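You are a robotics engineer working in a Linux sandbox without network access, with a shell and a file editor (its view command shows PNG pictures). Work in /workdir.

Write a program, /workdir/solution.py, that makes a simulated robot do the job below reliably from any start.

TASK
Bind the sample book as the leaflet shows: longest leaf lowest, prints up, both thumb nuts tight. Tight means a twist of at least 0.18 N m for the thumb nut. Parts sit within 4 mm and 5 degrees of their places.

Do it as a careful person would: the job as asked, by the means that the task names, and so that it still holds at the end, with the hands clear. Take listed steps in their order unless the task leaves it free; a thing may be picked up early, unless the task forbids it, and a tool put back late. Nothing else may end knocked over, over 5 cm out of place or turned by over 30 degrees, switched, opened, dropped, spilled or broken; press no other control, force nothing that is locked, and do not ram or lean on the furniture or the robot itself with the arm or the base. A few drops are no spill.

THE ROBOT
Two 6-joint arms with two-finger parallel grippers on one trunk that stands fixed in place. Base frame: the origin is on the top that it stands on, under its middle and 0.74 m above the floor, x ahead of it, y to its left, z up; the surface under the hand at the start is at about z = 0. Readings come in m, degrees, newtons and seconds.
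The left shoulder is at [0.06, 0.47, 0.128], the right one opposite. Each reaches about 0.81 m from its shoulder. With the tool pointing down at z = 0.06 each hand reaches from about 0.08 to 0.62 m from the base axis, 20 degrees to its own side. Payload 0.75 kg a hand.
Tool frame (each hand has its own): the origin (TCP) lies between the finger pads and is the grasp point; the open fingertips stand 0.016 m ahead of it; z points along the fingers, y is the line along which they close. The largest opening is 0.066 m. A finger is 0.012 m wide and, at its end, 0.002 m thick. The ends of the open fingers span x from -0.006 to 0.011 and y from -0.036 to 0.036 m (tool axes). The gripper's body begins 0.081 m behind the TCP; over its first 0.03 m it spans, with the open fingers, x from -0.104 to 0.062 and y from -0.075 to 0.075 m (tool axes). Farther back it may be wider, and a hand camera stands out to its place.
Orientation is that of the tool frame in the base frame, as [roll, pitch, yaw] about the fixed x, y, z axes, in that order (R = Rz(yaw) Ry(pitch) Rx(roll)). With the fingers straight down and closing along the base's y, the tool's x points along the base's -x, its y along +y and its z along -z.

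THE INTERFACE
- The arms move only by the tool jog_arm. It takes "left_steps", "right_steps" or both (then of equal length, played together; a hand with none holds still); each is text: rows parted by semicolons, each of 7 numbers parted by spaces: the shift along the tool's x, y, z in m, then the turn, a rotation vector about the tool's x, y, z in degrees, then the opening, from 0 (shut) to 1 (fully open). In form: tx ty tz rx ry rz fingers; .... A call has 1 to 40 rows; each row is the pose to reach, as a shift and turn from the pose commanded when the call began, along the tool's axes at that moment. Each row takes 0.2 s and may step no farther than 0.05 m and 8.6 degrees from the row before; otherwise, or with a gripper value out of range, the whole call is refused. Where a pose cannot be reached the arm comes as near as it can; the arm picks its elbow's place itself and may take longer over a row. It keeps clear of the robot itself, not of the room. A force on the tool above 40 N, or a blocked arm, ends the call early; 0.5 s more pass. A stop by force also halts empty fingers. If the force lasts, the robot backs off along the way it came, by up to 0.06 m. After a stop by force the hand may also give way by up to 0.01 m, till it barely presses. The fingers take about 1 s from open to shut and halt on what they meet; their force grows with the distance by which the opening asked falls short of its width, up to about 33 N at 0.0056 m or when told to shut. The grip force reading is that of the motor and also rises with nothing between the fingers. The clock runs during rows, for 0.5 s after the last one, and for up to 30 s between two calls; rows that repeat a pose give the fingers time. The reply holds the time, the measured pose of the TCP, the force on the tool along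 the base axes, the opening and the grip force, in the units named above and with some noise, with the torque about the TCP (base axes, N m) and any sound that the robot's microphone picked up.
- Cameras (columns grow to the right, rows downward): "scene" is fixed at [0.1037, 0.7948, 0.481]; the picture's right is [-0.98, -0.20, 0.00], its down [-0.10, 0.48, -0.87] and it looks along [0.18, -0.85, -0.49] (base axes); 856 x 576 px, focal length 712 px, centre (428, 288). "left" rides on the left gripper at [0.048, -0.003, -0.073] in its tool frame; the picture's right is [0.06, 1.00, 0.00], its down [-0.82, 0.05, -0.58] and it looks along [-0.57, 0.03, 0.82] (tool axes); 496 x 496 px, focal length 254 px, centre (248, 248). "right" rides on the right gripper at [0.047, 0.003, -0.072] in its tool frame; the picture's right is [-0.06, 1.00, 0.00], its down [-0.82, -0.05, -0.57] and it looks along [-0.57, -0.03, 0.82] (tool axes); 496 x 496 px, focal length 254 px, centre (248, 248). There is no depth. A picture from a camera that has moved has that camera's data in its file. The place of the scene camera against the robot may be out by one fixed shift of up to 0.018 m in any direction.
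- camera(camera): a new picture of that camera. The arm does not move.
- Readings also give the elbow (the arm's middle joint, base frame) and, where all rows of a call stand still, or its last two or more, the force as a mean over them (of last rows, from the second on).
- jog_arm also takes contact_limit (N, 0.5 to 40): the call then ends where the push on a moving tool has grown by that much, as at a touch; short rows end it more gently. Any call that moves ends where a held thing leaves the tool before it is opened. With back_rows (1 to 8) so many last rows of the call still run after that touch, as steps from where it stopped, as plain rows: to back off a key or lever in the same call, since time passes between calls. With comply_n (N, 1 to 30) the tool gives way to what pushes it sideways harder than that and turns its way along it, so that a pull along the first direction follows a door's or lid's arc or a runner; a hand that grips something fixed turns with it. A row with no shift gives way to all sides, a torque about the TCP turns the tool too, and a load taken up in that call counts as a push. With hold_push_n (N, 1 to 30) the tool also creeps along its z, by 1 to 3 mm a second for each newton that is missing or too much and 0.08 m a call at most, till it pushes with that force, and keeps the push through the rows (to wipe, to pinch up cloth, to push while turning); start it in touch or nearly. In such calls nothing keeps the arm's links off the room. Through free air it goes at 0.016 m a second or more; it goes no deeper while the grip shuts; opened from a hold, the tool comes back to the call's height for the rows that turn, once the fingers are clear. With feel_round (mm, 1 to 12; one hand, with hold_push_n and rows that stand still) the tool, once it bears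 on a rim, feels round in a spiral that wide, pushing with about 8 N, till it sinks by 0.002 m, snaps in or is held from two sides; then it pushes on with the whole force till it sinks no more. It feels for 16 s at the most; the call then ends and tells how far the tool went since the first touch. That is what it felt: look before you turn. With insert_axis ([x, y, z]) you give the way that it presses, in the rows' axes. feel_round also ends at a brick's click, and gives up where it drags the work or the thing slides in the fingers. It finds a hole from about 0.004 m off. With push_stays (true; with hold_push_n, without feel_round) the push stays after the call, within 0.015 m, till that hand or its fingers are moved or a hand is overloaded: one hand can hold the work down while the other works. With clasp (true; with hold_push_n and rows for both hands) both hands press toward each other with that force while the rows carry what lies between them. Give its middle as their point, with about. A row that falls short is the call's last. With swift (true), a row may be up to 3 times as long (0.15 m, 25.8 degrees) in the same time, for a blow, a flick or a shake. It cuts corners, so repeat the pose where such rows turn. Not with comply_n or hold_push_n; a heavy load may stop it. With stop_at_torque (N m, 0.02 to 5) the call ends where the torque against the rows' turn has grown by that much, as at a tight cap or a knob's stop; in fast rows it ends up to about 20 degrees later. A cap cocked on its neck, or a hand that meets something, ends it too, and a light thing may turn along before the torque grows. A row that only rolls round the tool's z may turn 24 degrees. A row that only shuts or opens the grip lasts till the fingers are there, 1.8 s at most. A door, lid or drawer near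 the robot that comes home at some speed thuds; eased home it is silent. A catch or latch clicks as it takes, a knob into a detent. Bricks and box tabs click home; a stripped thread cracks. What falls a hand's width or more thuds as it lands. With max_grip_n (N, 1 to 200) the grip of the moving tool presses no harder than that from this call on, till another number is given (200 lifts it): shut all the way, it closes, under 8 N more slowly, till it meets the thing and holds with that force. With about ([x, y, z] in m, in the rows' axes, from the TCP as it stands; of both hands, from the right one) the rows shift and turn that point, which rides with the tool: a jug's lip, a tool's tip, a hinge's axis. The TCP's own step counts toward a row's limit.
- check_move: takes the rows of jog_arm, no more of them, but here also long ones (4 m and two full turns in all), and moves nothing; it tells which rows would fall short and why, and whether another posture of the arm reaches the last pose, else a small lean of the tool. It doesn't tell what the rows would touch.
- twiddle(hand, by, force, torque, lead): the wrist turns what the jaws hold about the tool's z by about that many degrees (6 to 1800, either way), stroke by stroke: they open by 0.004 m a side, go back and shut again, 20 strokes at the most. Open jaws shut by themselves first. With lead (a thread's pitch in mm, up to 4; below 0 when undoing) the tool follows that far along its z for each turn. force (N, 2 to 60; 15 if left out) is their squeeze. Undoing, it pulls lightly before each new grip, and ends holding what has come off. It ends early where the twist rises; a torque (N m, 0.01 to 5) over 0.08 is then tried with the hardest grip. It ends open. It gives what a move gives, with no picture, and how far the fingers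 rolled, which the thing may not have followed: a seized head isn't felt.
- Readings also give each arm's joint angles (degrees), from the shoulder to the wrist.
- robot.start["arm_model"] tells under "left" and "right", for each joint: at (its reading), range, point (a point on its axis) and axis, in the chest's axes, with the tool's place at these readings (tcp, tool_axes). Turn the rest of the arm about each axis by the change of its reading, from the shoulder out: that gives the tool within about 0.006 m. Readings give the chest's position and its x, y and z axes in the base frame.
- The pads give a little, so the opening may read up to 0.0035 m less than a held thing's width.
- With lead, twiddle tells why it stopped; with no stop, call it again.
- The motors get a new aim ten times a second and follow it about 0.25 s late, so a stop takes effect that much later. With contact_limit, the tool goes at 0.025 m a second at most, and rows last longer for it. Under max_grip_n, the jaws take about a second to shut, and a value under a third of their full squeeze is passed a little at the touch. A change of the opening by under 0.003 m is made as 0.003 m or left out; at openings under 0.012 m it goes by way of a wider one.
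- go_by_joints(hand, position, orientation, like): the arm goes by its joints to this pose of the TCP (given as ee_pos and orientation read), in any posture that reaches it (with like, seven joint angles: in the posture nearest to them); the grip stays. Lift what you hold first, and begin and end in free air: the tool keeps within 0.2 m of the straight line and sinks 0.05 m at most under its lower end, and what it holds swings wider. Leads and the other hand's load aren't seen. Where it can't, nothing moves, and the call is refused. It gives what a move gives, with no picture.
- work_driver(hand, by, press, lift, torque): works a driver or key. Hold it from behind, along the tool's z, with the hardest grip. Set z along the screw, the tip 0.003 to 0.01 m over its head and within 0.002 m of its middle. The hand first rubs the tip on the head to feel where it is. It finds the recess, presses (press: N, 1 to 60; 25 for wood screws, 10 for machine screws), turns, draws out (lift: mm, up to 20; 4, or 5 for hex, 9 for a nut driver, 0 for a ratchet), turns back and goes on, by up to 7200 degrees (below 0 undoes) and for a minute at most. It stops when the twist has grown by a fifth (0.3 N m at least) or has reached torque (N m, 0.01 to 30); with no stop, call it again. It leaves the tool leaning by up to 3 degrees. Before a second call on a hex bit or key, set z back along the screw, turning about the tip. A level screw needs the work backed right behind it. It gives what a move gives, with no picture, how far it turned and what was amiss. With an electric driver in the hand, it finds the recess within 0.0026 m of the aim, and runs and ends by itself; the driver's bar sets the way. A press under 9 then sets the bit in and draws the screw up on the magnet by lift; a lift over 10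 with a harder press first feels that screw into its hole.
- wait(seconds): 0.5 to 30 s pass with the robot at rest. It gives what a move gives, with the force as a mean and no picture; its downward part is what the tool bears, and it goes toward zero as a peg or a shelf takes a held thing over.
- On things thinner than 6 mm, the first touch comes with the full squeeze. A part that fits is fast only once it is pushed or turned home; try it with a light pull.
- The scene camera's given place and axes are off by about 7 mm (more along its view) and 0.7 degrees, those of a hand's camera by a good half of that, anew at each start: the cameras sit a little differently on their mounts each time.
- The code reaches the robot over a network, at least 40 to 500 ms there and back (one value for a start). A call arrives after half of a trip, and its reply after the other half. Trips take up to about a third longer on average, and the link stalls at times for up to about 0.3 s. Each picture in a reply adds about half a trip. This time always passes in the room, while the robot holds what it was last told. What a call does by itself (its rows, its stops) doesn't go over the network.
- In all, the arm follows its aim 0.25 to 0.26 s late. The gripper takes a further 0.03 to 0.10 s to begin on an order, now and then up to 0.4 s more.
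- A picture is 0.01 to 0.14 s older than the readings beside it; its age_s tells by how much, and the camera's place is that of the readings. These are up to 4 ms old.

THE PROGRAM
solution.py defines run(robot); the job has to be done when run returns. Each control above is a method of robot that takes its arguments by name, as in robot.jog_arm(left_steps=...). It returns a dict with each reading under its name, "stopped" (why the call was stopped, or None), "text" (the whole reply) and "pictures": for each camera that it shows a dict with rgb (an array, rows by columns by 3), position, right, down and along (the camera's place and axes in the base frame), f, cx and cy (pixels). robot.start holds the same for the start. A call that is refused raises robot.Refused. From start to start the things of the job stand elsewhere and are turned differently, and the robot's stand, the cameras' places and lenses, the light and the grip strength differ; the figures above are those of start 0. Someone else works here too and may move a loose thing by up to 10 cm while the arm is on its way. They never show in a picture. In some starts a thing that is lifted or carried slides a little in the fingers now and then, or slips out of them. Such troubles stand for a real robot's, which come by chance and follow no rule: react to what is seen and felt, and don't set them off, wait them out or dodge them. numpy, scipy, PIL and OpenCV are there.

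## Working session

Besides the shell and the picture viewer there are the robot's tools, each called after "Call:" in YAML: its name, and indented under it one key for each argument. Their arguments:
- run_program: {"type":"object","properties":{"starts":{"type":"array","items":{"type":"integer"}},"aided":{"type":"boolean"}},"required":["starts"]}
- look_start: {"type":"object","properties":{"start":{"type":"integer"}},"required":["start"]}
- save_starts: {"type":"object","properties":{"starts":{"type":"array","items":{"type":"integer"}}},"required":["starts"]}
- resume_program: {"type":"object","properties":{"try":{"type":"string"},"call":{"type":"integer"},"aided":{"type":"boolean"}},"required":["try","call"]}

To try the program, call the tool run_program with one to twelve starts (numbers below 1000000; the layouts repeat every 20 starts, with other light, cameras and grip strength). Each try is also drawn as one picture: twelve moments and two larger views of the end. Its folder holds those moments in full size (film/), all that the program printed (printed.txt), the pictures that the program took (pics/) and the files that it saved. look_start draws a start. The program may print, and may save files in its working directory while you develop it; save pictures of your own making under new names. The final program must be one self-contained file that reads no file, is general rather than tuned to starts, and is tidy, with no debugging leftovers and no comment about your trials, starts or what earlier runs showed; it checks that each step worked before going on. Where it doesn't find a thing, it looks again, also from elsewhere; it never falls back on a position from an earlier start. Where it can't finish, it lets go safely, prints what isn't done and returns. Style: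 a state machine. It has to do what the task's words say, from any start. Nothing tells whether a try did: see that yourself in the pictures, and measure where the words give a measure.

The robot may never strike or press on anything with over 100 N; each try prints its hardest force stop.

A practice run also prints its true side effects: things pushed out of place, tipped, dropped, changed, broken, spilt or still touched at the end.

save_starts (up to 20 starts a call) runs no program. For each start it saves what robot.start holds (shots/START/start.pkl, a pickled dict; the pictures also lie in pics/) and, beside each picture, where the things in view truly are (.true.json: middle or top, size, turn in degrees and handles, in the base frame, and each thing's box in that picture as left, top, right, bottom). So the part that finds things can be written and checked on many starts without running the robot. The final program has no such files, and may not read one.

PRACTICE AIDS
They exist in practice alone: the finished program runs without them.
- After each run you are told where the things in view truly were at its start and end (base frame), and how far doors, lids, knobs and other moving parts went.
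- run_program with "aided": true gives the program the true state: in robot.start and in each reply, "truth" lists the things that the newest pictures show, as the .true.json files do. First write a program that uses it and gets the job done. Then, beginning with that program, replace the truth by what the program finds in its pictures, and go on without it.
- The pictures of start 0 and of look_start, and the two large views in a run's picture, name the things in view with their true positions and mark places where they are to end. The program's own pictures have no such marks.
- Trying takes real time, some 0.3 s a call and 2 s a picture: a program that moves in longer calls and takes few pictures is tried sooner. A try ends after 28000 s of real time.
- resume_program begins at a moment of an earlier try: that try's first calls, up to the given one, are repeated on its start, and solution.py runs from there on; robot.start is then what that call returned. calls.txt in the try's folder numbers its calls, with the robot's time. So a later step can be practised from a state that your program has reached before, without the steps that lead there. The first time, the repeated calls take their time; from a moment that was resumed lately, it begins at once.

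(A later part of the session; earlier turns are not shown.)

```bash
cd /workdir && cat src/e_scene.py src/f_find.py
```

```text
# ---------------------------------------------------------------- the things of the job

POST_LINE, POST_X, PIN_X = -92.0, 43.0, 15.0
POST_TOP, PIN_TOP = 56.6, 45.0
LEAF_LENGTHS = {"blue": 212, "red": 194, "green": 176, "purple": 158,
                "yellow": 140, "grey": 122, "pink": 104, "cream": 86}
RAIL_TOP = 14.0

# The mean hue of each face (red less green, yellow less blue) lies on a line from glare to shade.
HUES = {"blue": [(-.018, -.049), (.004, -.018)], "red": [(.15, .14), (.4, .3)], "green": [(-.017, .11), (-.027, .23)],
        "purple": [(.068, -.057), (.115, -.015)], "yellow": [(.03, .22), (.16, .43)], "grey": [(0, .015), (.03, .06)],
        "pink": [(-.01, -.004), (.12, .078)], "cream": [(0, 0), (.025, .066)], "bar": [(.08, .168), (.26, .275)],
        "nut": [(-.035, .023), (.2, .39)], "collar": [(-.018, .02), (.12, .26)]}


def hue_distance(rgb, name):
    red, green, blue = np.moveaxis(rgb / (rgb.sum(-1, keepdims=True) + 1e-3), -1, 0)
    first, last = np.array(HUES[name], np.float32)
    hue, line = np.stack([red - green, (red + green) / 2 - blue], -1) - first, last - first
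    return np.linalg.norm(hue - np.clip(hue @ line / (line @ line), 0, 1)[..., None] * line, axis=-1)


class Solid:
    """A box, given by two corners in its own frame, or the upright cylinder within it."""

    def __init__(self, pose, low, high, cylinder=False):
        self.pose, self.low, self.high, self.round = pose, np.array(low, float), np.array(high, float), cylinder

    def corners(self, pose=None, margin=0.0):
        return apply(self.pose if pose is None else pose, box_corners(self.low - margin, self.high + margin))

    def distance(self, points):
        local = apply(inverse(self.pose), points)
        gap = np.maximum(self.low - local, local - self.high)
        if self.round:
            gap[..., :2] = np.stack([np.hypot(local[..., 0], local[..., 1]) - self.high[0], gap[..., 0] - 1e3], -1)
        return np.linalg.norm(np.maximum(gap, 0), axis=-1) + np.minimum(gap.max(-1), 0)


class Part(Solid):
    """A loose part. Its origin lies in its underside, midway between its holes (x, y, radius)."""

    def __init__(self, kind, name, low, high, holes, seat):
        super().__init__(None, low, high, cylinder=kind in ("collar", "nut"))
        self.kind, self.name, self.holes, self.seat = kind, name, holes, seat
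        self.height, self.width = self.high[2], 2 * self.high[1]
        self.middle = (self.low + self.high) / 2
        self.gape = min(OPENING, self.width + 20)
        self.entry = PIN_TOP if kind == "leaf" else POST_TOP
        self.placed = False

    def __str__(self):
        return f"{self.name} leaf" if self.kind == "leaf" else self.name

    def reversed(self, pose):
        """The pose with the ends changed over."""
        return pose @ flat(2 * self.middle[0], 0, 0, 180)

    def hull(self):
        """Points round the edges of both faces."""
        rim = self.outline((100, 0, 100))[0][::4, 0]
        return np.r_[rim, rim * [1, 1, 0]]

    def outline(self, eye):
        """Strokes round the top face, round its holes and, of a round part, along its side as seen from eye."""
        (x0, y0, _), (x1, y1, top) = self.low, self.high
        holes = np.concatenate([arc(x, y, top, r, 360, 0, 20 if self.round else 14) for x, y, r in self.holes])
        if not self.round:
            rim = strokes([(x0, y0, top), (x1, y0, top), (x1, y1, top), (x0, y1, top), (x0, y0, top)], 3)
            return rim, holes, np.empty((0, 2, 3))
        bearing = np.degrees(np.arctan2(eye[1], eye[0]))
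        half = np.degrees(np.arccos(min(x1 / np.hypot(*eye[:2]), .99)))
        foot = arc(0, 0, 0, x1, bearing - half, bearing + half, 14)
        up = [0, 0, top]
        side = [strokes([foot[0, 0] + up, foot[0, 0]], 2.5), foot, strokes([foot[-1, 1], foot[-1, 1] + up], 2.5)]
        return arc(0, 0, top, x1, 0, 360, 40), holes, np.concatenate(side)

    def face(self):
        """Points of the top face, well away from its edges."""
        step, margin = (1, 1.5) if self.round else (2, 2.5)
        xs, ys = (np.arange(a + margin, b - margin + .01, step) for a, b in zip(self.low[:2], self.high[:2]))
        points = grid(xs, ys, self.height).reshape(-1, 3)
        keep = np.hypot(*points[:, :2].T) < (self.high[0] - margin if self.round else np.inf)
        for x, y, radius in self.holes:
            keep &= np.hypot(*(points[:, :2] - [x, y]).T) > radius + margin
        return points[keep]


class Sighting(OutlineFit):
    """A part fitted to a picture, with measures (0 to 1) of how well it fits."""

    def __init__(self, part, picture, pose, spread, free=None):
        rim, holes, side = part.outline(apply(inverse(pose), picture.camera[:3, 3]))
        spread = np.array(spread) * [1, 1, .01 if part.round else 1, 1, 1, 1]
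        super().__init__(picture, picture.free if free is None else free, np.concatenate([rim, holes, side]),
                         part.face, pose, spread)
        self.part = part
        self.rim, self.bore = self.share(slice(len(rim))), self.share(slice(len(rim), len(rim) + len(holes)))
        self.in_view = self.seen[:len(rim) + len(holes)].mean()
        self.ends = 1.0 if part.round else min(self._step_at(part.low[0], -1), self._step_at(part.high[0], 1))
        colours = self._colours(self.pose, part.face)
        self.hue = float(np.exp(-(hue_distance(colours.mean(0), part.name) / .04) ** 2)) if len(colours) else 0.0
        self.pierced = self.pierced_at(self.pose)

    def _colours(self, pose, points):
        pixels = self.picture.project(apply(pose, points))[None]
        return sample(self.picture.smooth, pixels)[sample(self.free, pixels) > .99]

    def _step_at(self, x, outward):
        """How plainly the colour changes across an end."""
        across = np.arange(self.part.low[1] + 2, self.part.high[1] - 1)
        inside, outside = (self._colours(self.pose, grid(x + outward * depths, across, self.part.height).reshape(-1, 3))
                           for depths in (np.arange(-6, -1), np.arange(2, 6)))
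        if min(len(inside), len(outside)) < 30:
            return .5
        inside, outside = inside.mean(0) + 20, outside.mean(0) + 20
        change = np.log(inside / outside)
        return float(min(1, max(abs(change.mean()) / .5, np.ptp(change) / .22)) ** 2)

    def pierced_at(self, pose):
        """How foreign to the face the colours are that show where its holes would be at this pose."""
        own = self._colours(pose, self.part.face[np.abs(self.part.face[:, 0]) < 55])
        span = np.array([-1.5, 0, 1.5])
        strangeness = []
        for x, y, _ in self.part.holes:
            inside = self._colours(pose, grid(x + span, y + span, self.part.height).reshape(-1, 3))
            if len(inside) and len(own) > 10:
                nearest = np.sort(np.linalg.norm(inside[:, None] - own, axis=2), 1)[:, 5]
                strangeness.append(min(1, 5 * np.mean(nearest / (inside.mean(1) + 60))))
        return float(np.mean(strangeness)) if strangeness else 0.0


def make_parts():
    """All loose parts, in the order in which they go on."""
    pins = [(0, y, 3.3) for y in (-PIN_X, PIN_X)]
    bar_holes = [(-POST_X, 0, 4.8), (-PIN_X, 0, 3.8), (PIN_X, 0, 3.8), (POST_X, 0, 4.8)]

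    def seat(x, z, yaw=0):
        return flat(x, POST_LINE, BOARD_TOP + z, yaw)

    return [*(Part("leaf", colour, (14 - length, -27, 0), (14, 27, 3), pins, seat(0, 3 * k, -90))
              for k, (colour, length) in enumerate(LEAF_LENGTHS.items())),
            *(Part("collar", "collar", (-10, -10, 0), (10, 10, 25), [(0, 0, 4.45)], seat(x, 0))
              for x in (POST_X, -POST_X)),
            Part("bar", "bar", (-56, -12, 0), (56, 12, 10), bar_holes, seat(0, 25)),
            *(Part("nut", "nut", (-13.85, -13.85, 0), (13.85, 13.85, 14), [(0, 0, 4.1)], seat(x, 35))
              for x in (POST_X, -POST_X))]


@functools.lru_cache(64)
def hand_points(opening):
    """Points on the fingers and the body of a hand, in the tool frame."""
    fingers = [(x, sign * (opening / 2 + y), FINGERTIP - up) for up in (0, 5, 10, 17, 25, 35, 48, 62, 78)
               for x in np.linspace(-1.4 - .37 * up, 8.6 + .2 * up, 3) for y in (.1 * up, 2.4 + .41 * up)
               for sign in (-1, 1)]
    body = [(x, y, z) for x in (-106, -60, -15, 30, 64) for y in (-76, -25, 25, 76) for z in (-80, -115)]
    camera = list(itertools.product((40, 85), (-30, 30), (-58, -100)))
    upper = list(itertools.product((-122, -70, -20, 35, 90), (-76, -25, 25, 76), (-140, -190)))
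    return np.array(fingers + body + camera + upper)


class Scene:
    """What is known of the things on the table."""

    def __init__(self):
        self.parts = make_parts()
        self.posts = [Solid(shifted(x, POST_LINE), (-r, -r, BOARD_TOP), (r, r, top), cylinder=True)
                      for reach, r, top in ((POST_X, 4, POST_TOP), (PIN_X, 2.5, PIN_TOP)) for x in (-reach, reach)]
        self.book = [Solid(np.eye(4), (-x, -y, 0), (x, y, z))
                     for x, y, z in ((58, 118, BOARD_TOP), (72, 90, 10), (40, 132, 10))]
        self.trunk, self.leaflet = [], []

    def lying(self, but=None):
        return [part for part in self.parts if part.pose is not None and part is not but]

    def clearance(self, points, but=None, floor=True):
        """Least distance of the points from the table and all that stands on it."""
        low = points[points[:, 2] < POST_TOP + 40]
        gaps = [points[:, 2].min() if floor else 40]
        gaps += [solid.distance(points).min() for solid in self.trunk + self.leaflet]
        if len(low):
            gaps += [solid.distance(low).min() for solid in self.book + self.posts + self.lying(but)]
        return min(gaps)


# ---------------------------------------------------------------- finding things


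def correlate(image, kernel):
    return cv2.filter2D(np.float32(image), -1, np.float32(kernel), borderType=cv2.BORDER_CONSTANT)


def peaks(score, count, least, apart):
    """Cells of the highest scores, at least so many cells apart."""
    score, found = score.copy(), []
    while len(found) < count and score.max() > least:
        found.append(np.unravel_index(score.argmax(), score.shape))
        cv2.circle(score, (int(found[-1][1]), int(found[-1][0])), int(apart), 0, -1)
    return found


class TopView:
    """A picture laid flat on the level z, round about the camera."""

    def __init__(self, picture, free, z, cell, reach=1.1):
        x, y, height = picture.camera[:3, 3]
        span = np.arange(-reach * height, reach * height, cell)
        self.points, self.cell = grid(x + span, y + span, z), cell
        pixels = picture.project(self.points)
        self.free = np.float32(sample(free, pixels) > .99)
        self.rgb = sample(blurred(picture.rgb, max(.4, .4 * cell * picture.focal / height)), pixels)
        colours = picture.rgb[picture.free > 0]
        grey = colours[(colours.max(1) < 1.45 * colours.min(1)) & (np.abs(colours.mean(1) - 100) < 58)]
        self.table = np.median(grey.mean(1)) if len(grey) else 90.0

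    def offsets(self, reach):
        span = np.arange(-(reach // self.cell), reach // self.cell + 1) * self.cell
        return grid(span, span, 0)

    def mean(self, image, mask):
        """Mean of the image under the mask at each place, and the share of the mask that is in view."""
        seen = correlate(self.free, mask / mask.sum())
        return correlate(image * self.free, mask / mask.sum()) / (seen + .05), seen

    def bright(self, rgb):
        """How surely these colours are not the bare table's."""
        return np.clip(rgb.max(-1) / self.table * 2.5 - 3.2, 0, 1)

    def oblongs(self, part, count):
        """Poses at which a patch of a flat part's colour has that part's shape."""
        rgb = blurred(self.rgb, (3.5 if part.kind == "leaf" else 1.5) / self.cell)
        like = self.bright(rgb) * np.exp(-(hue_distance(rgb, part.name) / .045) ** 2) * self.free
        half = (part.high - part.middle)[:2]
        if like.sum() * self.cell ** 2 < half.prod():
            return []
        offsets, yaws, scores = self.offsets(np.hypot(*half) + 12), range(0, 180, 5), []
        for yaw in yaws:
            beyond = (np.abs(apply(flat(0, 0, 0, -yaw), offsets)[..., :2]) - half) / self.cell
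            inside = np.clip(.5 - beyond.max(-1), 0, 1)
            sides, ends = (np.clip(4 - beyond.max(-1), 0, 1) * np.clip(beyond[..., k], 0, 1) for k in (1, 0))
            scores.append(correlate(like, inside / inside.sum() - .4 * sides / sides.sum() - .4 * ends / ends.sum()))
        best = np.argmax(scores, 0)
        return [flat(*self.points[cell], yaws[best[cell]]) @ shifted(-part.middle[0], 0, -part.height)
                for cell in peaks(np.max(scores, 0), count, .25, 25 / self.cell)]

    def rings(self, part, count):
        """Poses at which there is a round part's bright ring about a dark hole."""
        outer, inner = part.high[0], part.holes[0][2]
        offsets = self.offsets(outer + 6)
        radius = np.linalg.norm(offsets, axis=-1)
        level = np.log(self.rgb.max(-1) + 20)
        face = np.abs(radius - (outer + inner) / 2) < (outer - inner) / 2 - 1
        ring, seen = self.mean(level, face)
        rough = np.sqrt(np.maximum(self.mean(level ** 2, face)[0] / 1.05 - ring ** 2 / seen.clip(.1), 0))
        hole, around = (self.mean(level, mask)[0] for mask in (radius < inner - 1, np.abs(radius - outer - 3) < 2))
        score = (np.minimum(ring - hole, np.abs(ring - around)) - .5 * rough) * (seen > .95)
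        return [flat(*self.points[cell]) @ shifted(z=-part.height) for cell in peaks(score, count, .05, 12 / self.cell)]


def find_leaflet(pictures):
    """The sloping leaflet as a solid, from the front edge of its white sheet; none if it was not seen."""
    edge = []
    for picture in pictures:
        view = TopView(picture, picture.free, 0, 4, reach=1.5)
        paper = (view.rgb.min(-1) > 1.45 * view.table) & (view.rgb.max(-1) < 1.3 * view.rgb.min(-1)) & (view.free > 0)
        labels, count = ndimage.label(ndimage.binary_opening(paper, iterations=1))
        sizes = np.bincount(labels.ravel(), minlength=count + 1) * view.cell ** 2
        edge.append(view.points[(labels > 0) & (sizes[labels] > 14000)][:, :2])
    edge = np.concatenate(edge)
    edge = edge[edge[:, 0] > BOARD_HALF[0] + 90]
    if len(edge) < 500:
        return []
    rows = np.unique(edge[:, 1] // 10)
    front = np.array([(edge[edge[:, 1] // 10 == row, 0].min(), 10 * row + 5) for row in rows])
    lines = [(x, y, slope) for x, y in front for slope in np.linspace(-.12, .12, 25)]
    on_line = [np.abs(front[:, 0] - x - slope * (front[:, 1] - y)) < 5 for x, y, slope in lines]
    front = front[max(on_line, key=np.sum)]
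    slope, offset = np.polyfit(front[:, 1], front[:, 0], 1)
    y, half = (front[0, 1] + front[-1, 1]) / 2, (front[-1, 1] - front[0, 1]) / 2
    half = max(half, 420 - half) + 5
    pose = flat(offset + slope * y, y, 0, -np.degrees(np.arctan(slope))) @ twist([0, 32, 0, 0, 0, 0])
    return [Solid(pose, (0, -half, 0), (150, half, 320))]


def sight(picture, free, parts):
    """Sightings of these parts in a picture, each with its worth."""
    views = functools.cache(lambda z, cell: TopView(picture, free, z, cell))
    found = []
    for part in {part.name: part for part in parts}.values():
        if part.round:
            guesses = views(part.height, 1.0).rings(part, 4)
        elif part.kind == "leaf":
            guesses = views(RAIL_TOP + part.height, 3.0).oblongs(part, 2)
        else:
            guesses = views(part.height, 2.0).oblongs(part, 2)
        for guess in guesses:
            seen = Sighting(part, picture, guess, (1, 1, 3, 3, 3, 4), free)
            if part.kind == "leaf" and seen.pierced_at(part.reversed(seen.pose)) > seen.pierced:
                seen = Sighting(part, picture, part.reversed(seen.pose), (1, 1, 1, 1, 1, 2), free)
            seen.worth = seen.rim * seen.in_view * np.sqrt(seen.ends * seen.hue * seen.pierced)
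            found.append(seen)
    return found
```

```bash
cd /workdir && cat src/g_plan.py src/h_job.py
```

```text
# ---------------------------------------------------------------- planning

HOVER = 45.0
CRUISE = 72.0
FINGERTIP_CORNERS = np.array([(-1.4, 0, FINGERTIP), (8.6, 0, FINGERTIP)])


def grasp_on(part, along, tip, yaw, pitch):
    """The tool's pose in a part's frame, with the pads at along and their lowest corner at the height tip."""
    tool = pointing_down(0, 0, 0, yaw, pitch)
    pad = apply(tool, (2.5 if pitch else 0, 0, FINGERTIP - (part.height - tip) / 2))
    return shifted(along - pad[0], 0, tip - apply(tool, FINGERTIP_CORNERS)[:, 2].min()) @ tool


def grasps(part):
    """Ways to hold a part, the best first."""
    if part.kind == "leaf":
        ways = [(-45, -3, yaw, pitch) for pitch in (15, 22, 8, 30, 0, -10) for yaw in (0, 180)]
    elif part.kind == "bar":
        ways = [(0, 2, 0, pitch) for pitch in (0, 10, 20, -10, 30, -20, 40)]
    else:
        ways = [(0, part.height - (11.5 if part.kind == "nut" else 16), 0, pitch) for pitch in (0, 10, 20, 30, 40)]
    return [grasp_on(part, *way) for way in ways]


class Planner:
    """Chooses grasps and ways through the air."""

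    def __init__(self, scene, arms):
        self.scene, self.arms = scene, arms

    def room(self, arm, tool, opening=None):
        """Clearance of the hand at a pose, with what it holds."""
        points = hand_points(arm.width if opening is None else opening)
        if arm.held:
            points = np.r_[points, apply(inverse(arm.grasp), arm.held.hull())]
        return self.scene.clearance(apply(tool, points), arm.held)

    def route(self, arm, goal):
        """Joint readings along a clear way from where the arm is to the goal."""
        end = arm.solve(goal, margin=0)
        if end is None:
            raise Trouble(f"a pose is out of the {arm.side} arm's reach")
        wanted = min(14, self.room(arm, arm.tool()) - 1.5, self.room(arm, goal) - 1.5)
        for via, lift in itertools.product((None, arm.home), (0, 3, 6, 10, 16, 24)):
            raised = np.array([0, -lift, 0, 0, 0, 0])
            corners = [arm.joints, arm.joints + raised, *([] if via is None else [via]), end + raised, end]
            path = [a + (b - a) * share for a, b in zip(corners, corners[1:])
                    for share in np.linspace(0, 1, 1 + int(np.ceil(np.abs((b - a) / [2, 2, 2, 5, 5, 6]).max())))[1:]]
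            if all(self.room(arm, arm.tool(joints)) > wanted for joints in path):
                return path
        raise Trouble(f"the {arm.side} arm has no clear way")

    def stance(self, arm, part, pose, grasp, opening, rise):
        """The part's pose, spun where its shape allows, at which the arm best holds it so; None if it can't."""
        options = []
        for spin in range(0, 360, {"leaf": 360, "bar": 180}.get(part.kind, 15)):
            tool = pose @ flat(0, 0, 0, spin) @ grasp
            room = min(self.scene.clearance(apply(shifted(z=z) @ tool, hand_points(opening)), part, floor=False)
                       for z in (0, 10, rise))
            low = arm.solve(tool, margin=2) if room > 2.5 else None
            if low is not None and arm.solve(shifted(z=rise) @ tool, low, margin=2) is not None:
                options.append((min(room, 12) - abs(low[5]) / 40, spin))
        return pose @ flat(0, 0, 0, max(options)[1]) if options else None

    def move(self, part, start, goal):
        """Arm, grasp and the part's poses at both ends for one move, or None."""
        arms = sorted(self.arms, key=lambda arm: sum(arm.distance(pose) for pose in (start, goal)))
        upright = part.kind == "nut" and goal is part.seat
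        for grasp, arm in itertools.product(grasps(part)[:1 if upright else None], arms):
            if max(arm.distance(start), arm.distance(goal)) < 800:
                here = self.stance(arm, part, start, grasp, part.gape, HOVER)
                end = shifted(z=6) @ goal if part.kind == "leaf" else goal
                there = None if here is None else self.stance(arm, part, end, grasp, part.width + 8, CRUISE - end[2, 3])
                if there is not None:
                    return arm, grasp, here, shifted(z=goal[2, 3] - end[2, 3]) @ there
        return None

    def spare_places(self, part):
        """Free places on the table, from which the part could go on."""
        places = [flat(x, y, 0, yaw) for x in (130, -125, 160) for y in (0, -50, 50, -100, 100) for yaw in (0, 90, 45, 135)
                  if not (part.round and yaw)]
        return [place for place in places
                if self.scene.clearance(apply(place, part.hull()), part, floor=False) > 22]

    def plan(self, part):
        """The next move of a part: to its seat or, where one grasp won't do, to a place on the way."""
        direct = self.move(part, part.pose, part.seat)
        if direct:
            return direct
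        for place in self.spare_places(part):
            first = self.move(part, part.pose, place)
            if first and self.move(part, place, part.seat):
                return first
        raise Trouble(f"no hand can bring the {part}")


# ---------------------------------------------------------------- the job


class Job:
    """The state machine. Each state does one step, checks it, and gives the state that follows."""

    def __init__(self, robot):
        self.robot, self.scene = robot, Scene()
        self.arms = [Arm(robot, side) for side in ("left", "right")]
        self.planner = Planner(self.scene, self.arms)
        self.arm = self.part = self.grasp = self.goal = None

    # ------------------------------------------------------------ moving and looking

    def travel(self, arm, goal):
        for other in self.arms:
            if other is not arm and np.abs(other.joints - other.home).max() > 5:
                other.follow(self.planner.route(other, other.tool(other.home)))
        arm.follow(self.planner.route(arm, goal))

    def take_print(self, arm, picture, free, camera, least):
        """Renews the arm's calibration from the print in a picture, if enough of it shows."""
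        covariance = arm.calibration.camera_covariance()
        camera, information, area = align_print(picture, free, camera, 4 * covariance + BOARD_PLAY,
                                                2 - BOARD_HALF, BOARD_HALF - 2, (1.5, .8, .4))
        noise = np.linalg.inv(information + 1e-6 * np.eye(6)) + np.diag(np.square([.03, .03, .03, .1, .1, .1]))
        miss = untwist(camera @ inverse(arm.calibration.camera(arm.joints)))
        odds = np.sqrt(miss @ np.linalg.solve(covariance + noise + BOARD_PLAY, miss))
        at = np.array([0, POST_LINE, 50])  #D
        log("   print", int(area), "m %.1f" % odds, "shift", apply(twist(miss), at) - at, miss[:3])  #D
        if area < least or odds > 8:
            return False
        arm.calibration.observe_camera(camera, noise)
        picture.camera = arm.calibration.camera(arm.joints)
        return True

    def look_at_book(self, arm):
        """A picture over the book, on whose print the arm has just been set right."""
        picture = arm.picture()
        solids = [solid.corners() for solid in self.scene.posts + self.scene.lying(arm.held)]
        if arm.held:
            solids.append(arm.held.corners(arm.tool() @ inverse(arm.grasp), 2))
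        free = picture.without(solids)
        if not self.take_print(arm, picture, free, slide_onto_print(picture, free, 5), 600):
            raise Trouble("the book back's print was not found")
        return picture

    def see(self, picture, part, pose, spreads):
        """The part's pose in a picture, near to a given one; or None."""
        for spread in spreads:
            fit = part.fit(picture, pose, np.array(spread) * [1, 1, .01 if part.round else 1, 1, 1, 1])
            log("   fit", part, "%.2f %.2f %.2f" % (fit.rim, fit.bore, fit.in_view), untwist(inverse(pose) @ fit.pose))  #D
            FITS.append(fit)  #D
            if fit.rim > .55 and fit.bore > .45:
                return fit.pose
        return None

    def see_held(self, arm, picture):
        """Renews how the part sits in the fingers, and gives its pose."""
        pose = self.see(picture, arm.held, arm.tool() @ inverse(arm.grasp), [(1, 2, 1, 1.5, 1, 1.5), (3, 8, 3, 6, 3, 5)])
        if pose is None:
            raise Trouble(f"the {arm.held} is not in the fingers as it should be")
        arm.grasp = inverse(pose) @ arm.tool()
        return pose

    # ------------------------------------------------------------ states

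    def calibrate(self):
        for arm in self.arms:
            arm.follow([arm.home])
        for arm in self.arms:
            side = arm.sign
            arm.follow([arm.solve(pointing_down(255, 150 * side, 230, 90 * side, 10))])
            pictures = [arm.picture()]
            camera, share = find_board(pictures[0])
            if share < .5:
                raise Trouble("the book back was not found")
            yaw = yaw_of(camera @ inverse(pictures[0].camera))
            shift = camera[:3, 3] - apply(flat(0, 0, 0, yaw), pictures[0].camera[:3, 3])
            arm.calibration.state[0] = [0, 0, yaw, *shift[:2], 0]
            self.take_print(arm, pictures[0], pictures[0].free, camera, 4000)
            for x, y, z, yaw, pitch in BOOK_VIEWS:
                joints = arm.solve(pointing_down(x, y * side, z, yaw * side, pitch))
                if joints is not None:
                    arm.follow([joints])
                    pictures.append(arm.picture())
                    camera, share = find_board(pictures[-1])
                    if share > .3:
                        self.take_print(arm, pictures[-1], pictures[-1].free, camera, 4000)
            arm.mount = fit_camera_mount(pictures, arm.mount)
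            log(arm.side, "mount row", arm.calibration.state[3], "fingers say", untwist(arm.mount @ inverse(CAMERA_MOUNTS[arm.side])))  #D
            arm.calibration.observe_row(3, untwist(arm.mount @ inverse(CAMERA_MOUNTS[arm.side])), [.3, .3, .3, .7, .7, .7])
            arm.follow([arm.home])
        self.scene.mast = Solid(self.arms[0].calibration.base, (-50, -50, 0), (50, 50, 900))
        return self.survey

    def survey(self):
        return self.choose

    def choose(self):
        waiting = [part for part in self.scene.parts if not part.placed]
        if not waiting:
            return self.finish
        self.part = waiting[0]
        self.arm, self.grasp, self.part.pose, self.goal = self.planner.plan(self.part)
        log("PLAN", self.part, self.arm.side, "yaw %d tilt %d" % (yaw_of(self.grasp), 180 - tilt_of(self.grasp)), self.part.pose[:3, 3], yaw_of(self.part.pose), self.goal[:3, 3], yaw_of(self.goal))  #D
        return self.reach

    def reach(self):
        arm, part = self.arm, self.part
        self.travel(arm, shifted(z=HOVER) @ part.pose @ self.grasp)
        arm.fingers(part.gape)
        for height, spread in ((18, (.7, .7, 3, 4, 4, 3)), (0, (.5, .5, 1, 1.5, 1.5, 1.5))):
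            pose = self.see(arm.picture(), part, part.pose, [spread])
            if pose is None:
                raise Trouble(f"the {part} is not where it was")
            part.pose = pose
            arm.line(shifted(z=height) @ part.pose @ self.grasp, 6)
            log("   miss", untwist(inverse(part.pose) @ arm.tool() @ inverse(self.grasp)))  #D
        arm.settle(part.pose @ self.grasp, 1, 2)
        return self.grip

    def grip(self):
        arm, part = self.arm, self.part
        arm.fingers(0, 20)
        log("   grip width %.1f" % arm.width, untwist(inverse(part.pose) @ arm.tool() @ inverse(self.grasp)))  #D
        if abs(arm.width + 1.5 - part.width) > 3.5:
            raise Trouble(f"the {part} was not gripped")
        arm.held, arm.grasp = part, self.grasp
        arm.line(shifted(z=HOVER - 10) @ arm.tool())
        self.see_held(arm, arm.picture())
        return self.put_on if self.goal[2, 3] > 5 else self.put_down

    def put_down(self):
        arm, part = self.arm, self.part
        self.travel(arm, shifted(z=HOVER) @ self.goal @ arm.grasp)
        self.see_held(arm, arm.picture())
        arm.line(self.goal @ arm.grasp, 6)
        arm.line(shifted(z=-2) @ self.goal @ arm.grasp, 6, learn=False)
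        part.pose, arm.held = arm.tool() @ inverse(arm.grasp), None
        arm.fingers(part.width + 10)
        arm.line(shifted(z=HOVER) @ arm.tool())
        return self.choose

    def put_on(self):
        arm, part = self.arm, self.part

        def at(height):
            return shifted(z=height - self.goal[2, 3]) @ self.goal @ arm.grasp

        def look():
            miss = untwist(inverse(self.goal) @ self.see_held(arm, self.look_at_book(arm)))
            log("  at", miss, "z %.1f" % (miss[5] + self.goal[2, 3]), "w %.1f" % arm.width)  #D
            return miss

        self.travel(arm, at(CRUISE))
        for _ in range(4):
            look()
            arm.line(at(part.entry + 7), 6)
            look()
            arm.settle(at(part.entry + 3), .6)
            look()
            arm.line(at(part.entry - 6), 2, learn=False)
            if look()[5] + self.goal[2, 3] < part.entry - 3 or part.kind == "nut":
                break
            arm.line(at(part.entry + 10), 6)
        else:
            raise Trouble(f"the {part} does not go on")
        if part.kind == "nut":
            return self.run_down
        tips = apply(arm.grasp, FINGERTIP_CORNERS)[:, 2].min()
        arm.line(at(self.goal[2, 3] + 1 + max(0, -tips)), 4, learn=False)
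        look()
        part.pose, arm.held = self.goal, None
        arm.fingers(min(OPENING, part.width + 8))
        arm.line(shifted(z=CRUISE - 10 - self.goal[2, 3]) @ self.goal @ arm.grasp)
        self.see(self.look_at_book(arm), part, self.goal, [(1, 1, 2, 1.5, 1.5, 2)])
        part.placed = True
        return self.choose

    def straddle_nut(self, offset):
        """Sets the open fingers round the nut on its post, and gives how far it is above its seat."""
        arm, nut = self.arm, self.part
        arm.fingers(nut.gape)
        arm.follow([arm.solve(shifted(z=6) @ nut.pose @ self.grasp, margin=0)])
        pose = self.see(self.look_at_book(arm), nut, nut.pose, [(.5, .5, 1, 1, 1, 2.5)])
        if pose is None or np.linalg.norm(pose[:2, 3] - nut.seat[:2, 3]) > 2.5:
            raise Trouble("the nut is not on its post")
        nut.pose = shifted(*pose[:3, 3] - self.goal[:3, 3]) @ self.goal
        arm.settle(nut.pose @ self.grasp @ shifted(-offset), .8)
        log("  nut", pose[:3, 3] - nut.seat[:3, 3], "hand", untwist(inverse(nut.pose @ self.grasp) @ arm.tool()))  #D
        return pose[2, 3] - nut.seat[2, 3]

    def run_down(self):
        arm, nut = self.arm, self.part
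        nut.pose, arm.held = shifted(z=POST_TOP - self.goal[2, 3]) @ self.goal, None
        for _ in range(6):
            rolled, why = arm.twiddle(by=800, force=12)
            nut.pose = shifted(z=-rolled / 360 * THREAD_PITCH) @ nut.pose
            gap = self.straddle_nut(1)
            if why and gap < 2:
                return self.tighten
        raise Trouble("the nut does not run down")

    def tighten(self):
        arm, nut = self.arm, self.part
        for _ in range(4):
            self.straddle_nut(2.5)
            _, why = arm.twiddle(by=40, force=60, torque=.25)
            if "torque asked for" in why:
                break
        else:
            raise Trouble("the nut does not get tight")
        arm.fingers(nut.gape)
        arm.line(shifted(z=30) @ arm.tool())
        nut.placed = True
        return self.choose

    def finish(self):
        for arm in self.arms:
            arm.follow(self.planner.route(arm, arm.tool(arm.home)))
        return None


BOARD_PLAY = np.diag(np.square([.01, .01, .2, .5, .5, .01]))
BOOK_VIEWS = [(0, 30, 140, 90, 15), (20, 30, 130, 180, 10), (-10, 40, 110, -90, 10), (0, 70, 190, -120, 20)]
FITS = []  #D


def run(robot):
    state = Job(robot).calibrate
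    while state:
        state = state()
```

```bash
cd /workdir && for f in mk shim a1 w1 f calls ut sv v4 v5 v6 v7; do echo "## $f"; cat dev/$f.py; done; ls runs; ls runs/014* | head -30; cat shots/0/pics/*scene.true.json | head -80
```

```text
## mk
import sys,glob,re
parts=sorted(glob.glob('/workdir/src/[a-z]_*.py'))
code=''.join(open(p).read() for p in parts)
open('/workdir/dev/sol.py','w').write(code+'\ndef log(*a): pass\n')
if len(sys.argv)>1:
    if 'final' in sys.argv: code=''.join(l for l in code.splitlines(True) if not l.rstrip().endswith('#D'))
    extra=''.join('\n\n'+open('/workdir/dev/'+a+'.py').read() for a in sys.argv[1:] if a!='final')
    open('/workdir/solution.py','w').write(code.rstrip('\n')+'\n'+extra)
## shim
import pickle, time as _time, traceback
np.set_printoptions(suppress=True,linewidth=170,precision=2)
class Rec:
    """records all replies"""
    def __init__(s,robot):
        s._r=robot; s.start=robot.start; s.Refused=robot.Refused; s.n=0; s.f=open('calls.pkl','wb'); pickle.dump(('start',{},robot.start),s.f); s.truth=robot.start.get('truth'); s.last=robot.start
    def __getattr__(s,name):
        def call(**kw):
            r=getattr(s._r,name)(**kw); s.n+=1
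            if r.get('pictures'): s.truth=r.get('truth')
            if 'time_s' in r and 'left_ee_pos' in r: s.last=r
            pickle.dump((name,kw,r),s.f); s.f.flush(); return r
        return call
LOG=open('log.txt','w') if __name__!='sol' else None
def log(*a):
    print(*a,file=LOG,flush=True)
## a1
def truth_parts(job,T,O):
    free=list(job.scene.parts)
    for t in T:
        for p in free:
            if p.name in t['name'].split():
                c=np.array(t['centre'])*1e3-O
                p.pose=flat(c[0],c[1],t['foot_top_z'][0]*1e3,t['yaw']+(90 if p.kind=='bar' else 0))@shifted(-(p.low[0]+p.high[0])/2); free.remove(p); break
        if 'leaflet' in t['name']:
            c=np.array(t['centre'])*1e3-O
            job.scene.leaflet=Solid(flat(c[0],c[1],0,t['yaw']+90)@shifted(-t['size'][1]*500)@twist([0,33,0,0,0,0]),(0,-210,0),(150,210,320))
    return free
class Aided(Job):
    def survey(self):
        r=self.robot; T={}
        def add():
            for t in r.truth or []: T[(t['name'],tuple(t['centre']))]=t
        r.camera(camera='scene'); add()
        for a in self.arms:
            if len(T)>=15: break
            for (x,y,yaw,pitch) in [(300,130,-90,10),(230,170,180,15),(280,380,90,10)]:
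                self.travel(a,a.calibration.base@pointing_down(x,a.sign*y,250,a.sign*yaw,pitch)); a.picture(); add()
        T=list(T.values()); O=np.array([t for t in T if t['name']=='sample book back'][0]['centre'])*1e3; O[2]=0; self.O=O
        log('missing',[str(p) for p in truth_parts(self,T,O)],O)
        return self.choose
def dump_fits():
    out=[]
    for fit in FITS:
        p=fit.picture; out.append(dict(rgb=p.rgb.astype(np.uint8),camera=p.camera,pose=fit.pose,uv=p.project(apply(fit.pose,fit.outline.mean(1))),seen=fit.seen,hit=fit.hit))
    pickle.dump(out,open('fits.pkl','wb'))
def run(robot):
    r=Rec(robot); job=Aided(r); state=job.calibrate
    try:
        while state:
            log('==',state.__name__,'call',r.n,'t %.0f'%r.last['time_s'],'fit',len(FITS))
            state=state()
    except Exception: log(traceback.format_exc()); print('exception')
    dump_fits()
def freeze(job,state):
    ix=lambda p:None if p is None else job.scene.parts.index(p)
    sol=lambda s:None if s is None else (s.pose,s.low,s.high)
    return dict(state=state.__name__,parts=[{k:v for k,v in vars(p).items()} for p in job.scene.parts],mast=sol(job.scene.mast),leaflet=sol(job.scene.leaflet),
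      arms=[dict(K={k:v for k,v in vars(a.calibration).items() if k!='chain'},held=ix(a.held),rest={k:v for k,v in vars(a).items() if k not in('robot','chain','calibration','held')}) for a in job.arms],
      arm=None if job.arm is None else job.arms.index(job.arm),part=ix(job.part),rest={k:v for k,v in vars(job).items() if k not in('robot','scene','arms','planner','arm','part','finder')})
def thaw(job,d):
    for p,v in zip(job.scene.parts,d['parts']): vars(p).update(v)
    job.scene.mast=d['mast'] and Solid(*d['mast']); job.scene.leaflet=d['leaflet'] and Solid(*d['leaflet'])
    for a,v in zip(job.arms,d['arms']): vars(a.calibration).update(v['K']); vars(a).update(v['rest']); a.held=None if v['held'] is None else job.scene.parts[v['held']]
    job.arm=None if d['arm'] is None else job.arms[d['arm']]; job.part=None if d['part'] is None else job.scene.parts[d['part']]; vars(job).update(d['rest'])
    return getattr(job,d['state'])
def run(robot):
    r=Rec(robot); job=Aided(r); state=job.calibrate; S=open('states.pkl','wb'); n=0
    try:
        while state:
            log('==',state.__name__,'call',r.n,'t %.0f'%r.last['time_s'],'fit',len(FITS)); pickle.dump((r.n,freeze(job,state)),S); S.flush()
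            try: state=state()
            except Trouble as e:
                n+=1; log('TROUBLE',e,'widths',[a.width for a in job.arms]); arm,part=job.arm,job.part
                arm.picture(); T=list(r.truth); r.camera(camera='scene'); T+=r.truth
                log('  expected',part.pose[:3,3]+job.O,[(t['centre'],t['yaw'],t['tilt']) for t in T if part.name in t['name'].split()])
                T=[t for t in T if part.name in t['name'].split() and t['tilt']<10 and np.hypot(t['centre'][0]*1e3-job.O[0],t['centre'][1]*1e3-job.O[1]+92)>60]
                if n>4 or not T or (arm.held and arm.width>10): raise
                t=min(T,key=lambda t:np.linalg.norm(np.array(t['centre'])*1e3-job.O-part.pose[:3,3])); c=np.array(t['centre'])*1e3-job.O
                part.pose=flat(c[0],c[1],t['foot_top_z'][0]*1e3,t['yaw']+(90 if part.kind=='bar' else 0))@shifted(-(part.low[0]+part.high[0])/2)
                arm.held=None; arm.fingers(66); arm.line(shifted(z=20)@arm.tool()); state=job.choose
    except Exception: log(traceback.format_exc()); print('exception')
    dump_fits()
## w1
# offline planning test
from ut import *
exec(open('a1.py').read().split('class Aided')[0])
import json
class R: pass
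for st in range(20):
    r=R(); r.start=pickle.load(open(f'../shots/{st}/start.pkl','rb')); T={}
    for f in glob.glob(f'../shots/{st}/pics/*.true.json'):
        for t in json.load(open(f))['things']: T[(t['name'],tuple(t['centre']))]=t
    T=list(T.values()); B=[t for t in T if t['name']=='sample book back']
    if not B: print(st,'no book'); continue
    O=np.array(B[0]['centre'])*1e3; O[2]=0
    job=Job(r); truth_parts(job,T,O)
    for a in job.arms: a.calibration.state[0,3:]=-O
    job.scene.mast=Solid(job.arms[0].calibration.base, (-50, -50, 0), (50, 50, 900)); t0=time.time(); msg=''
    for p in job.scene.parts:
        if p.pose is None: msg+=' ?'; p.pose=p.seat; continue
        msg+=' '+p.name[:2]+':'
        for k in range(3):
            try: arm,g,here,there=job.planner.plan(p)
            except Trouble as e: msg+='FAIL'+str(p.pose[:2,3]+O[:2]); p.pose=p.seat; break
            msg+='%s%s%d'%(arm.side[0],"'" if abs(yaw_of(g))>90 else '',round(180-tilt_of(g))); p.pose=there
            if there[2,3]>5: break
    print(st,O[:2],msg,'%.0fs'%(time.time()-t0))
## f
# show fits: run folder, size, zoom(0/1), indices
import sys,pickle,glob,numpy as np,cv2
from sv import *
F=pickle.load(open(glob.glob('/workdir/runs/'+sys.argv[1]+'/fits.pkl')[0],'rb')); size=int(sys.argv[2]); zoom=int(sys.argv[3]); L=[]
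for i in map(int,sys.argv[4:]):
    f=F[i]; uv=f['uv']; u=uv[f['seen']] if f['seen'].any() else uv
    lo=np.clip(u.min(0)-20,0,495); hi=np.clip(u.max(0)+20,0,495)
    if not zoom: lo,hi=np.zeros(2),np.full(2,495)
    c=(lo+hi)/2; k=size/max((hi-lo).max(),20)
    M=np.array([[k,0,size/2-k*c[0]],[0,k,size/2-k*c[1]]]); im=cv2.warpAffine(f['rgb'],M,(size,size),flags=cv2.INTER_CUBIC)
    for q,s,h in zip(uv,f['seen'],f['hit']):
        if s: cv2.circle(im,tuple(int(v*16) for v in (M@np.r_[q,1])),12,(0,255,0) if h else (255,0,255),-1,16,4)
    L.append(label(im,str(i)))
save(L)
## calls
import pickle,sys,glob
f=open(glob.glob('/workdir/runs/'+sys.argv[1]+'/calls.pkl')[0],'rb'); a,b=int(sys.argv[2]),int(sys.argv[3]); i=-1
while 1:
    try: n,kw,r=pickle.load(f)
    except EOFError: break
    i+=1
    if a<=i<=b and n!='camera':
        s='left' if 'left_steps' in kw or kw.get('hand')=='left' else 'right'; st=kw.get(s+'_steps','')
        print(i,n,s[0],st.count(';')+1,[round(float(x)*(1e3 if k<3 else 1),1) for k,x in enumerate(st.split(';')[-1].split())],'t',r['time_s'],[round(x*1e3,1) for x in r[s+'_ee_pos']],[x for k,x in enumerate(r[s+'_joint angles']) if k!=2],r[s+'_ft_force'],r[s+'_gripper_width'],r[s+'_finger_force'],r['stopped'],[l for l in r['text'].splitlines() if not l.startswith(('left_','right_','chest','time','stopped'))])
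## ut
from sol import *
from sv import *
import pickle,glob,time,sys
np.set_printoptions(suppress=True,linewidth=170,precision=2)
def mkpic(s,mount=None):
    p=Picture(dict(rgb=s['rgb'],f=253.9,cx=248,cy=248),s['camera']); p.hide_fingers(s['camera']@inverse(CAMERA_MOUNTS[s['side']] if mount is None else mount),s['width']); return p
def part_of(t):
    P=make_parts(); n=t['name']
    for p in P:
        if p.name in n.split(): return p
def true_pose(t,O):
    p=part_of(t); c=np.array(t['centre'])*1e3-O; T=flat(c[0],c[1],t['foot_top_z'][0]*1e3,t['yaw']+(90 if p.kind=='bar' else 0))
    return T@shifted(-(p.low[0]+p.high[0])/2)
def draw(fit,size=260,pad=14,sel=None,text=''):
    p=fit.picture; uv=p.project(apply(fit.pose,fit.outline.mean(1))); u=uv[fit.seen] if fit.seen.any() else uv
    if sel is not None: u=u[sel]
    lo=np.clip(u.min(0)-pad,0,495); hi=np.clip(u.max(0)+pad,0,495); c=(lo+hi)/2; k=size/max((hi-lo).max(),20)
    M=np.array([[k,0,size/2-k*c[0]],[0,k,size/2-k*c[1]]]); im=cv2.warpAffine(p.rgb.astype(np.uint8),M,(size,size),flags=cv2.INTER_CUBIC)
    for q,s,h in zip(uv,fit.seen,fit.hit):
        if s: cv2.circle(im,tuple(int(v*16) for v in (M@np.r_[q,1])),14,(0,255,0) if h else (255,0,255),-1,16,4)
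    return label(im,text)
## sv
import pickle,sys,numpy as np,cv2
def pack(L,W=1600):
    o=np.zeros((4000,W,3),np.uint8); x=y=h=0
    for a in L:
        if x+a.shape[1]>W: x=0;y+=h;h=0
        o[y:y+a.shape[0],x:x+a.shape[1]]=a; x+=a.shape[1]+2; h=max(h,a.shape[0]+2)
    return o[:y+h]
def label(im,t):
    im=np.ascontiguousarray(im); cv2.putText(im,t,(3,14),0,.5,(0,0,0),3); cv2.putText(im,t,(3,14),0,.5,(0,255,255)); return im
def save(L,name='a',W=1600): cv2.imwrite(f'/workdir/pics/{name}.png',pack(L,W)[...,::-1])
if __name__=='__main__':
    O,T,shots,_=pickle.load(open(sys.argv[1]+'/shots.pkl','rb')); sc=float(sys.argv[2])
    save([label(cv2.resize(s['rgb'],None,fx=sc,fy=sc,interpolation=cv2.INTER_AREA),f"{i} {s['side'][0]} {s['tag']}") for i,s in enumerate(shots) if s['tag'] in sys.argv[3:]])
## v4
from ut import *
D=pickle.load(open('data1.pkl','rb')); P=make_parts(); rows=[]
for d in D:
    t0=time.time(); pics=[mkpic(s) for s in d['shots'] if s['tag'] in('first','survey')]
    lf=find_leaflet(pics); t=[t for t in d['T'] if 'leaflet' in t['name']][0]; c=np.array(t['centre'])*1e3-d['O']
    print(d['name'],'leaflet err',lf[0].pose[:2,3]-apply(flat(c[0],c[1],0,t['yaw']+90),[-t['size'][1]*500,0,0])[:2],'%.1f'%(yaw_of(lf[0].pose)-t['yaw']-90),lf[0].high[1],end=' ')
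    for i,p in enumerate(pics):
        for s in sight(p,p.without([l.corners() for l in lf]),P):
            e=[(np.linalg.norm((true_pose(t,d['O'])-s.pose)[:2,3]),k) for k,t in enumerate(d['T']) if part_of(t) is not None and part_of(t).name==s.part.name]
            e,k=min(e) if e else (999,-1)
            rows.append(dict(d=d['name'],i=i,name=s.part.name,k=k,e=e,pose=s.pose,worth=s.worth,m=(s.rim,s.in_view,s.ends,s.hue,s.pierced,s.bore,s.contrast),im=draw(s,130,text='%s %.2f'%(s.part.name[:3],s.worth)),err=untwist(inverse(true_pose(d['T'][k],d['O']))@s.pose)))
    print('%.0fs'%(time.time()-t0))
pickle.dump(rows,open('v4.pkl','wb'))
## v5
from ut import *
import collections
rows=pickle.load(open('v4.pkl','rb')); D=pickle.load(open('data1.pkl','rb'))
for n in HUES:
    best=[]; cnt=[]; err=[]
    for d in D:
        for k,t in enumerate(d['T']):
            if part_of(t) is not None and part_of(t).name==n:
                r=[r for r in rows if r['d']==d['name'] and r['k']==k and r['name']==n and r['e']<8]; best.append(max([x['worth'] for x in r],default=0)); cnt.append(sum(x['worth']>.3 for x in r))
                if r: err.append(np.abs(max(r,key=lambda x:x['worth'])['err']))
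    bad=sorted([r['worth'] for r in rows if r['name']==n and r['e']>=8],reverse=True)[:4]
    print(n,'best true',np.sort(best)[:4],'views',min(cnt),np.median(cnt),'false',np.array(bad),'maxerr',np.max(err,0))
bad=sorted([r for r in rows if r['e']>=8],key=lambda r:-r['worth'])[:36]
save([r['im'] for r in bad])
## v6
from ut import *
rows=pickle.load(open('v4.pkl','rb')); D={d['name']:d for d in pickle.load(open('data1.pkl','rb'))}; P={p.name:p for p in make_parts()}; cache={}
for r in rows:
    if r['worth']>.2 and not P[r['name']].round:
        key=(r['d'],r['i'])
        if key not in cache: cache={key:mkpic([s for s in D[r['d']]['shots'] if s['tag'] in('first','survey')][r['i']])}
        s=Sighting.__new__(Sighting); s.picture=cache[key]; s.free=s.picture.free; s.pose=r['pose']; s.part=part=P[r['name']]
        ends=min(s._step_at(part.low[0], -1), s._step_at(part.high[0], 1)); m=r['m']; r['worth']=m[0]*m[1]*np.sqrt(ends*m[3]*m[4]); r['im']=label(r['im'],'          %.2f'%r['worth'])
pickle.dump(rows,open('v4.pkl','wb'))
for d in D.values():
    for k,t in enumerate(d['T']):
        if 'collar' in t['name'] or 'nut' in t['name']:
            b=max([r['worth'] for r in rows if r['d']==d['name'] and r['k']==k and r['e']<8],default=0)
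            if b<.6:
                print(d['name'],t['name'],t['centre'],b); T=true_pose(t,d['O'])
                for i,s in enumerate([s for s in d['shots'] if s['tag'] in('first','survey')]):
                    p=mkpic(s); f=(sample(p.free,p.project(apply(T,part_of(t).face))[None])>.99).mean()
                    if f>.3: print('  ',i,'%.1f'%f,np.linalg.norm(p.camera[:2,3]-T[:2,3]).round(),end='')
                print()
## v7
from ut import *
class R: pass
r=R(); r.start=pickle.load(open('../shots/0/start.pkl','rb')); a=Arm(r,'left')
G=grid(np.arange(10,630,20),np.arange(-10,590,20),14).reshape(-1,3)
G=G[(np.hypot(*(G[:,:2]-[60,470]).T)>130)&(np.hypot(*G[:,:2].T)>60)&(np.hypot(*(G[:,:2]-[60,470]).T)<720)]
C=[]
for x in range(100,461,40):
  for y in range(80,541,40):
    for yaw in range(-180,180,45):
      for pitch in(10,25):
        T=pointing_down(x,y,250,yaw,pitch); P=apply(T,hand_points(66))
        if np.hypot(*P[:,:2].T).min()<70 or x>400 or np.hypot(x-60,y-470)<230: continue
        q=a.solve(T,margin=8)
        if q is None or q[4]<35: continue
        p=Picture(dict(rgb=np.zeros((496,496,3)),f=254,cx=248,cy=248),T@a.mount); p.hide_fingers(T,66)
        ok=np.linalg.norm(G[:,:2]-p.camera[:2,3],axis=1)<.85*p.camera[2,3]
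        for d in((25,0,0),(-25,0,0),(0,25,0),(0,-25,0)): ok&=sample(p.free,p.project(G+d)[None])[0]>.99
        C.append(((x,y,yaw,pitch),ok,q))
n=np.zeros(len(G))
for k in range(11):
    v,ok,q=max(C,key=lambda c:(c[1]*.2**n).sum()); n+=ok; print(v,q.round(),'%.2f %.2f'%((n>0).mean(),(n>1).mean()))
print(G[n==0][:,:2].tolist()[:30])
002_start1
003_start0
004_start0
005_start1
005_start12
005_start18
005_start4
006_start2
007_start2
008_start2
009_start21
009_start23
009_start25
009_start26
009_start27
009_start29
009_start30
009_start31
009_start32
009_start33
009_start37
009_start39
010_start1
011_start1
012_start1
013_start1
014_start12
014_start13
014_start16
014_start2
014_start3
014_start6
014_start7
014_start9
015_start2
runs/014_start12:
calls.pkl
calls.txt
film
film.png
fits.pkl
log.txt
pics
printed.txt
solution.py
states.pkl

runs/014_start13:
calls.pkl
calls.txt
film
film.png
fits.pkl
log.txt
pics
printed.txt
solution.py
states.pkl

runs/014_start16:
calls.pkl
log.txt
pics
printed.txt
solution.py
{"time_s": 0.0, "things": [{"name": "blue wave leaf", "centre": [0.376, 0.269, 0.016], "size": [0.212, 0.054, 0.003], "yaw": -84.0, "tilt": 0, "foot_top_z": [0.014, 0.017], "box": [218, 342, 325, 475]}, {"name": "red fern leaf", "centre": [0.211, -0.283, 0.016], "size": [0.194, 0.054, 0.003], "yaw": -93.0, "tilt": 0, "foot_top_z": [0.014, 0.017], "box": [466, 184, 511, 233]}, {"name": "green grass leaf", "centre": [0.22, 0.249, 0.016], "size": [0.176, 0.054, 0.003], "yaw": 91.0, "tilt": 0, "foot_top_z": [0.014, 0.017], "box": [383, 354, 464, 468]}, {"name": "purple vine leaf", "centre": [0.378, -0.266, 0.016], "size": [0.158, 0.054, 0.003], "yaw": -89.0, "tilt": 0, "foot_top_z": [0.014, 0.017], "box": [367, 185, 418, 225]}, {"name": "yellow lozenge leaf", "centre": [0.295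, 0.215, 0.016], "size": [0.14, 0.054, 0.003], "yaw": -90.0, "tilt": 0, "foot_top_z": [0.014, 0.017], "box": [322, 340, 404, 423]}, {"name": "grey scroll leaf", "centre": [0.295, -0.395, 0.016], "size": [0.122, 0.054, 0.003], "yaw": -90.0, "tilt": 0, "foot_top_z": [0.014, 0.017], "box": [434, 167, 474, 194]}, {"name": "pink blossom leaf", "centre": [0.292, -0.253, 0.016], "size": [0.104, 0.054, 0.003], "yaw": 93.0, "tilt": 0, "foot_top_z": [0.014, 0.017], "box": [423, 197, 462, 225]}, {"name": "cream title leaf", "centre": [0.295, 0.361, 0.016], "size": [0.086, 0.054, 0.003], "yaw": -90.0, "tilt": 0, "foot_top_z": [0.014, 0.017], "box": [279, 437, 365, 512]}, {"name": "binding bar", "centre": [0.466, 0.114, 0.005], "size": [0.024, 0.112, 0.01], "yaw": 170.0, "tilt": 0, "foot_top_z": [0.0, 0.01], "box": [222, 297, 288, 351]}, {"name": "spacer collar", "centre": [0.354, -0.095, 0.012], "size": [0.02, 0.02, 0.025], "yaw": 103.0, "tilt": 0, "foot_top_z": [0.0, 0.025], "box": [376, 241, 390, 262]}, {"name": "spacer collar", "centre": [0.162, 0.059, 0.012], "size": [0.02, 0.02, 0.025], "yaw": -29.0, "tilt": 0, "foot_top_z": [0.0, 0.025], "box": [494, 305, 510, 330]}, {"name": "thumb nut", "centre": [0.483, -0.061, 0.007], "size": [0.028, 0.028, 0.014], "yaw": 174.0, "tilt": 0, "foot_top_z": [0.0, 0.014], "box": [283, 250, 303, 265]}, {"name": "sample book back", "centre": [0.255, -0.02, 0.028], "size": [0.236, 0.116, 0.057], "yaw": -90.0, "tilt": 0, "foot_top_z": [0.0, 0.057], "box": [377, 221, 492, 339]}, {"name": "sample book leaflet", "centre": [0.622, -0.043, 0.133], "size": [0.42, 0.193, 0.265], "yaw": -90.0, "tilt": 0, "foot_top_z": [0.0, 0.265], "box": [20, 48, 309, 344]}]}
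```

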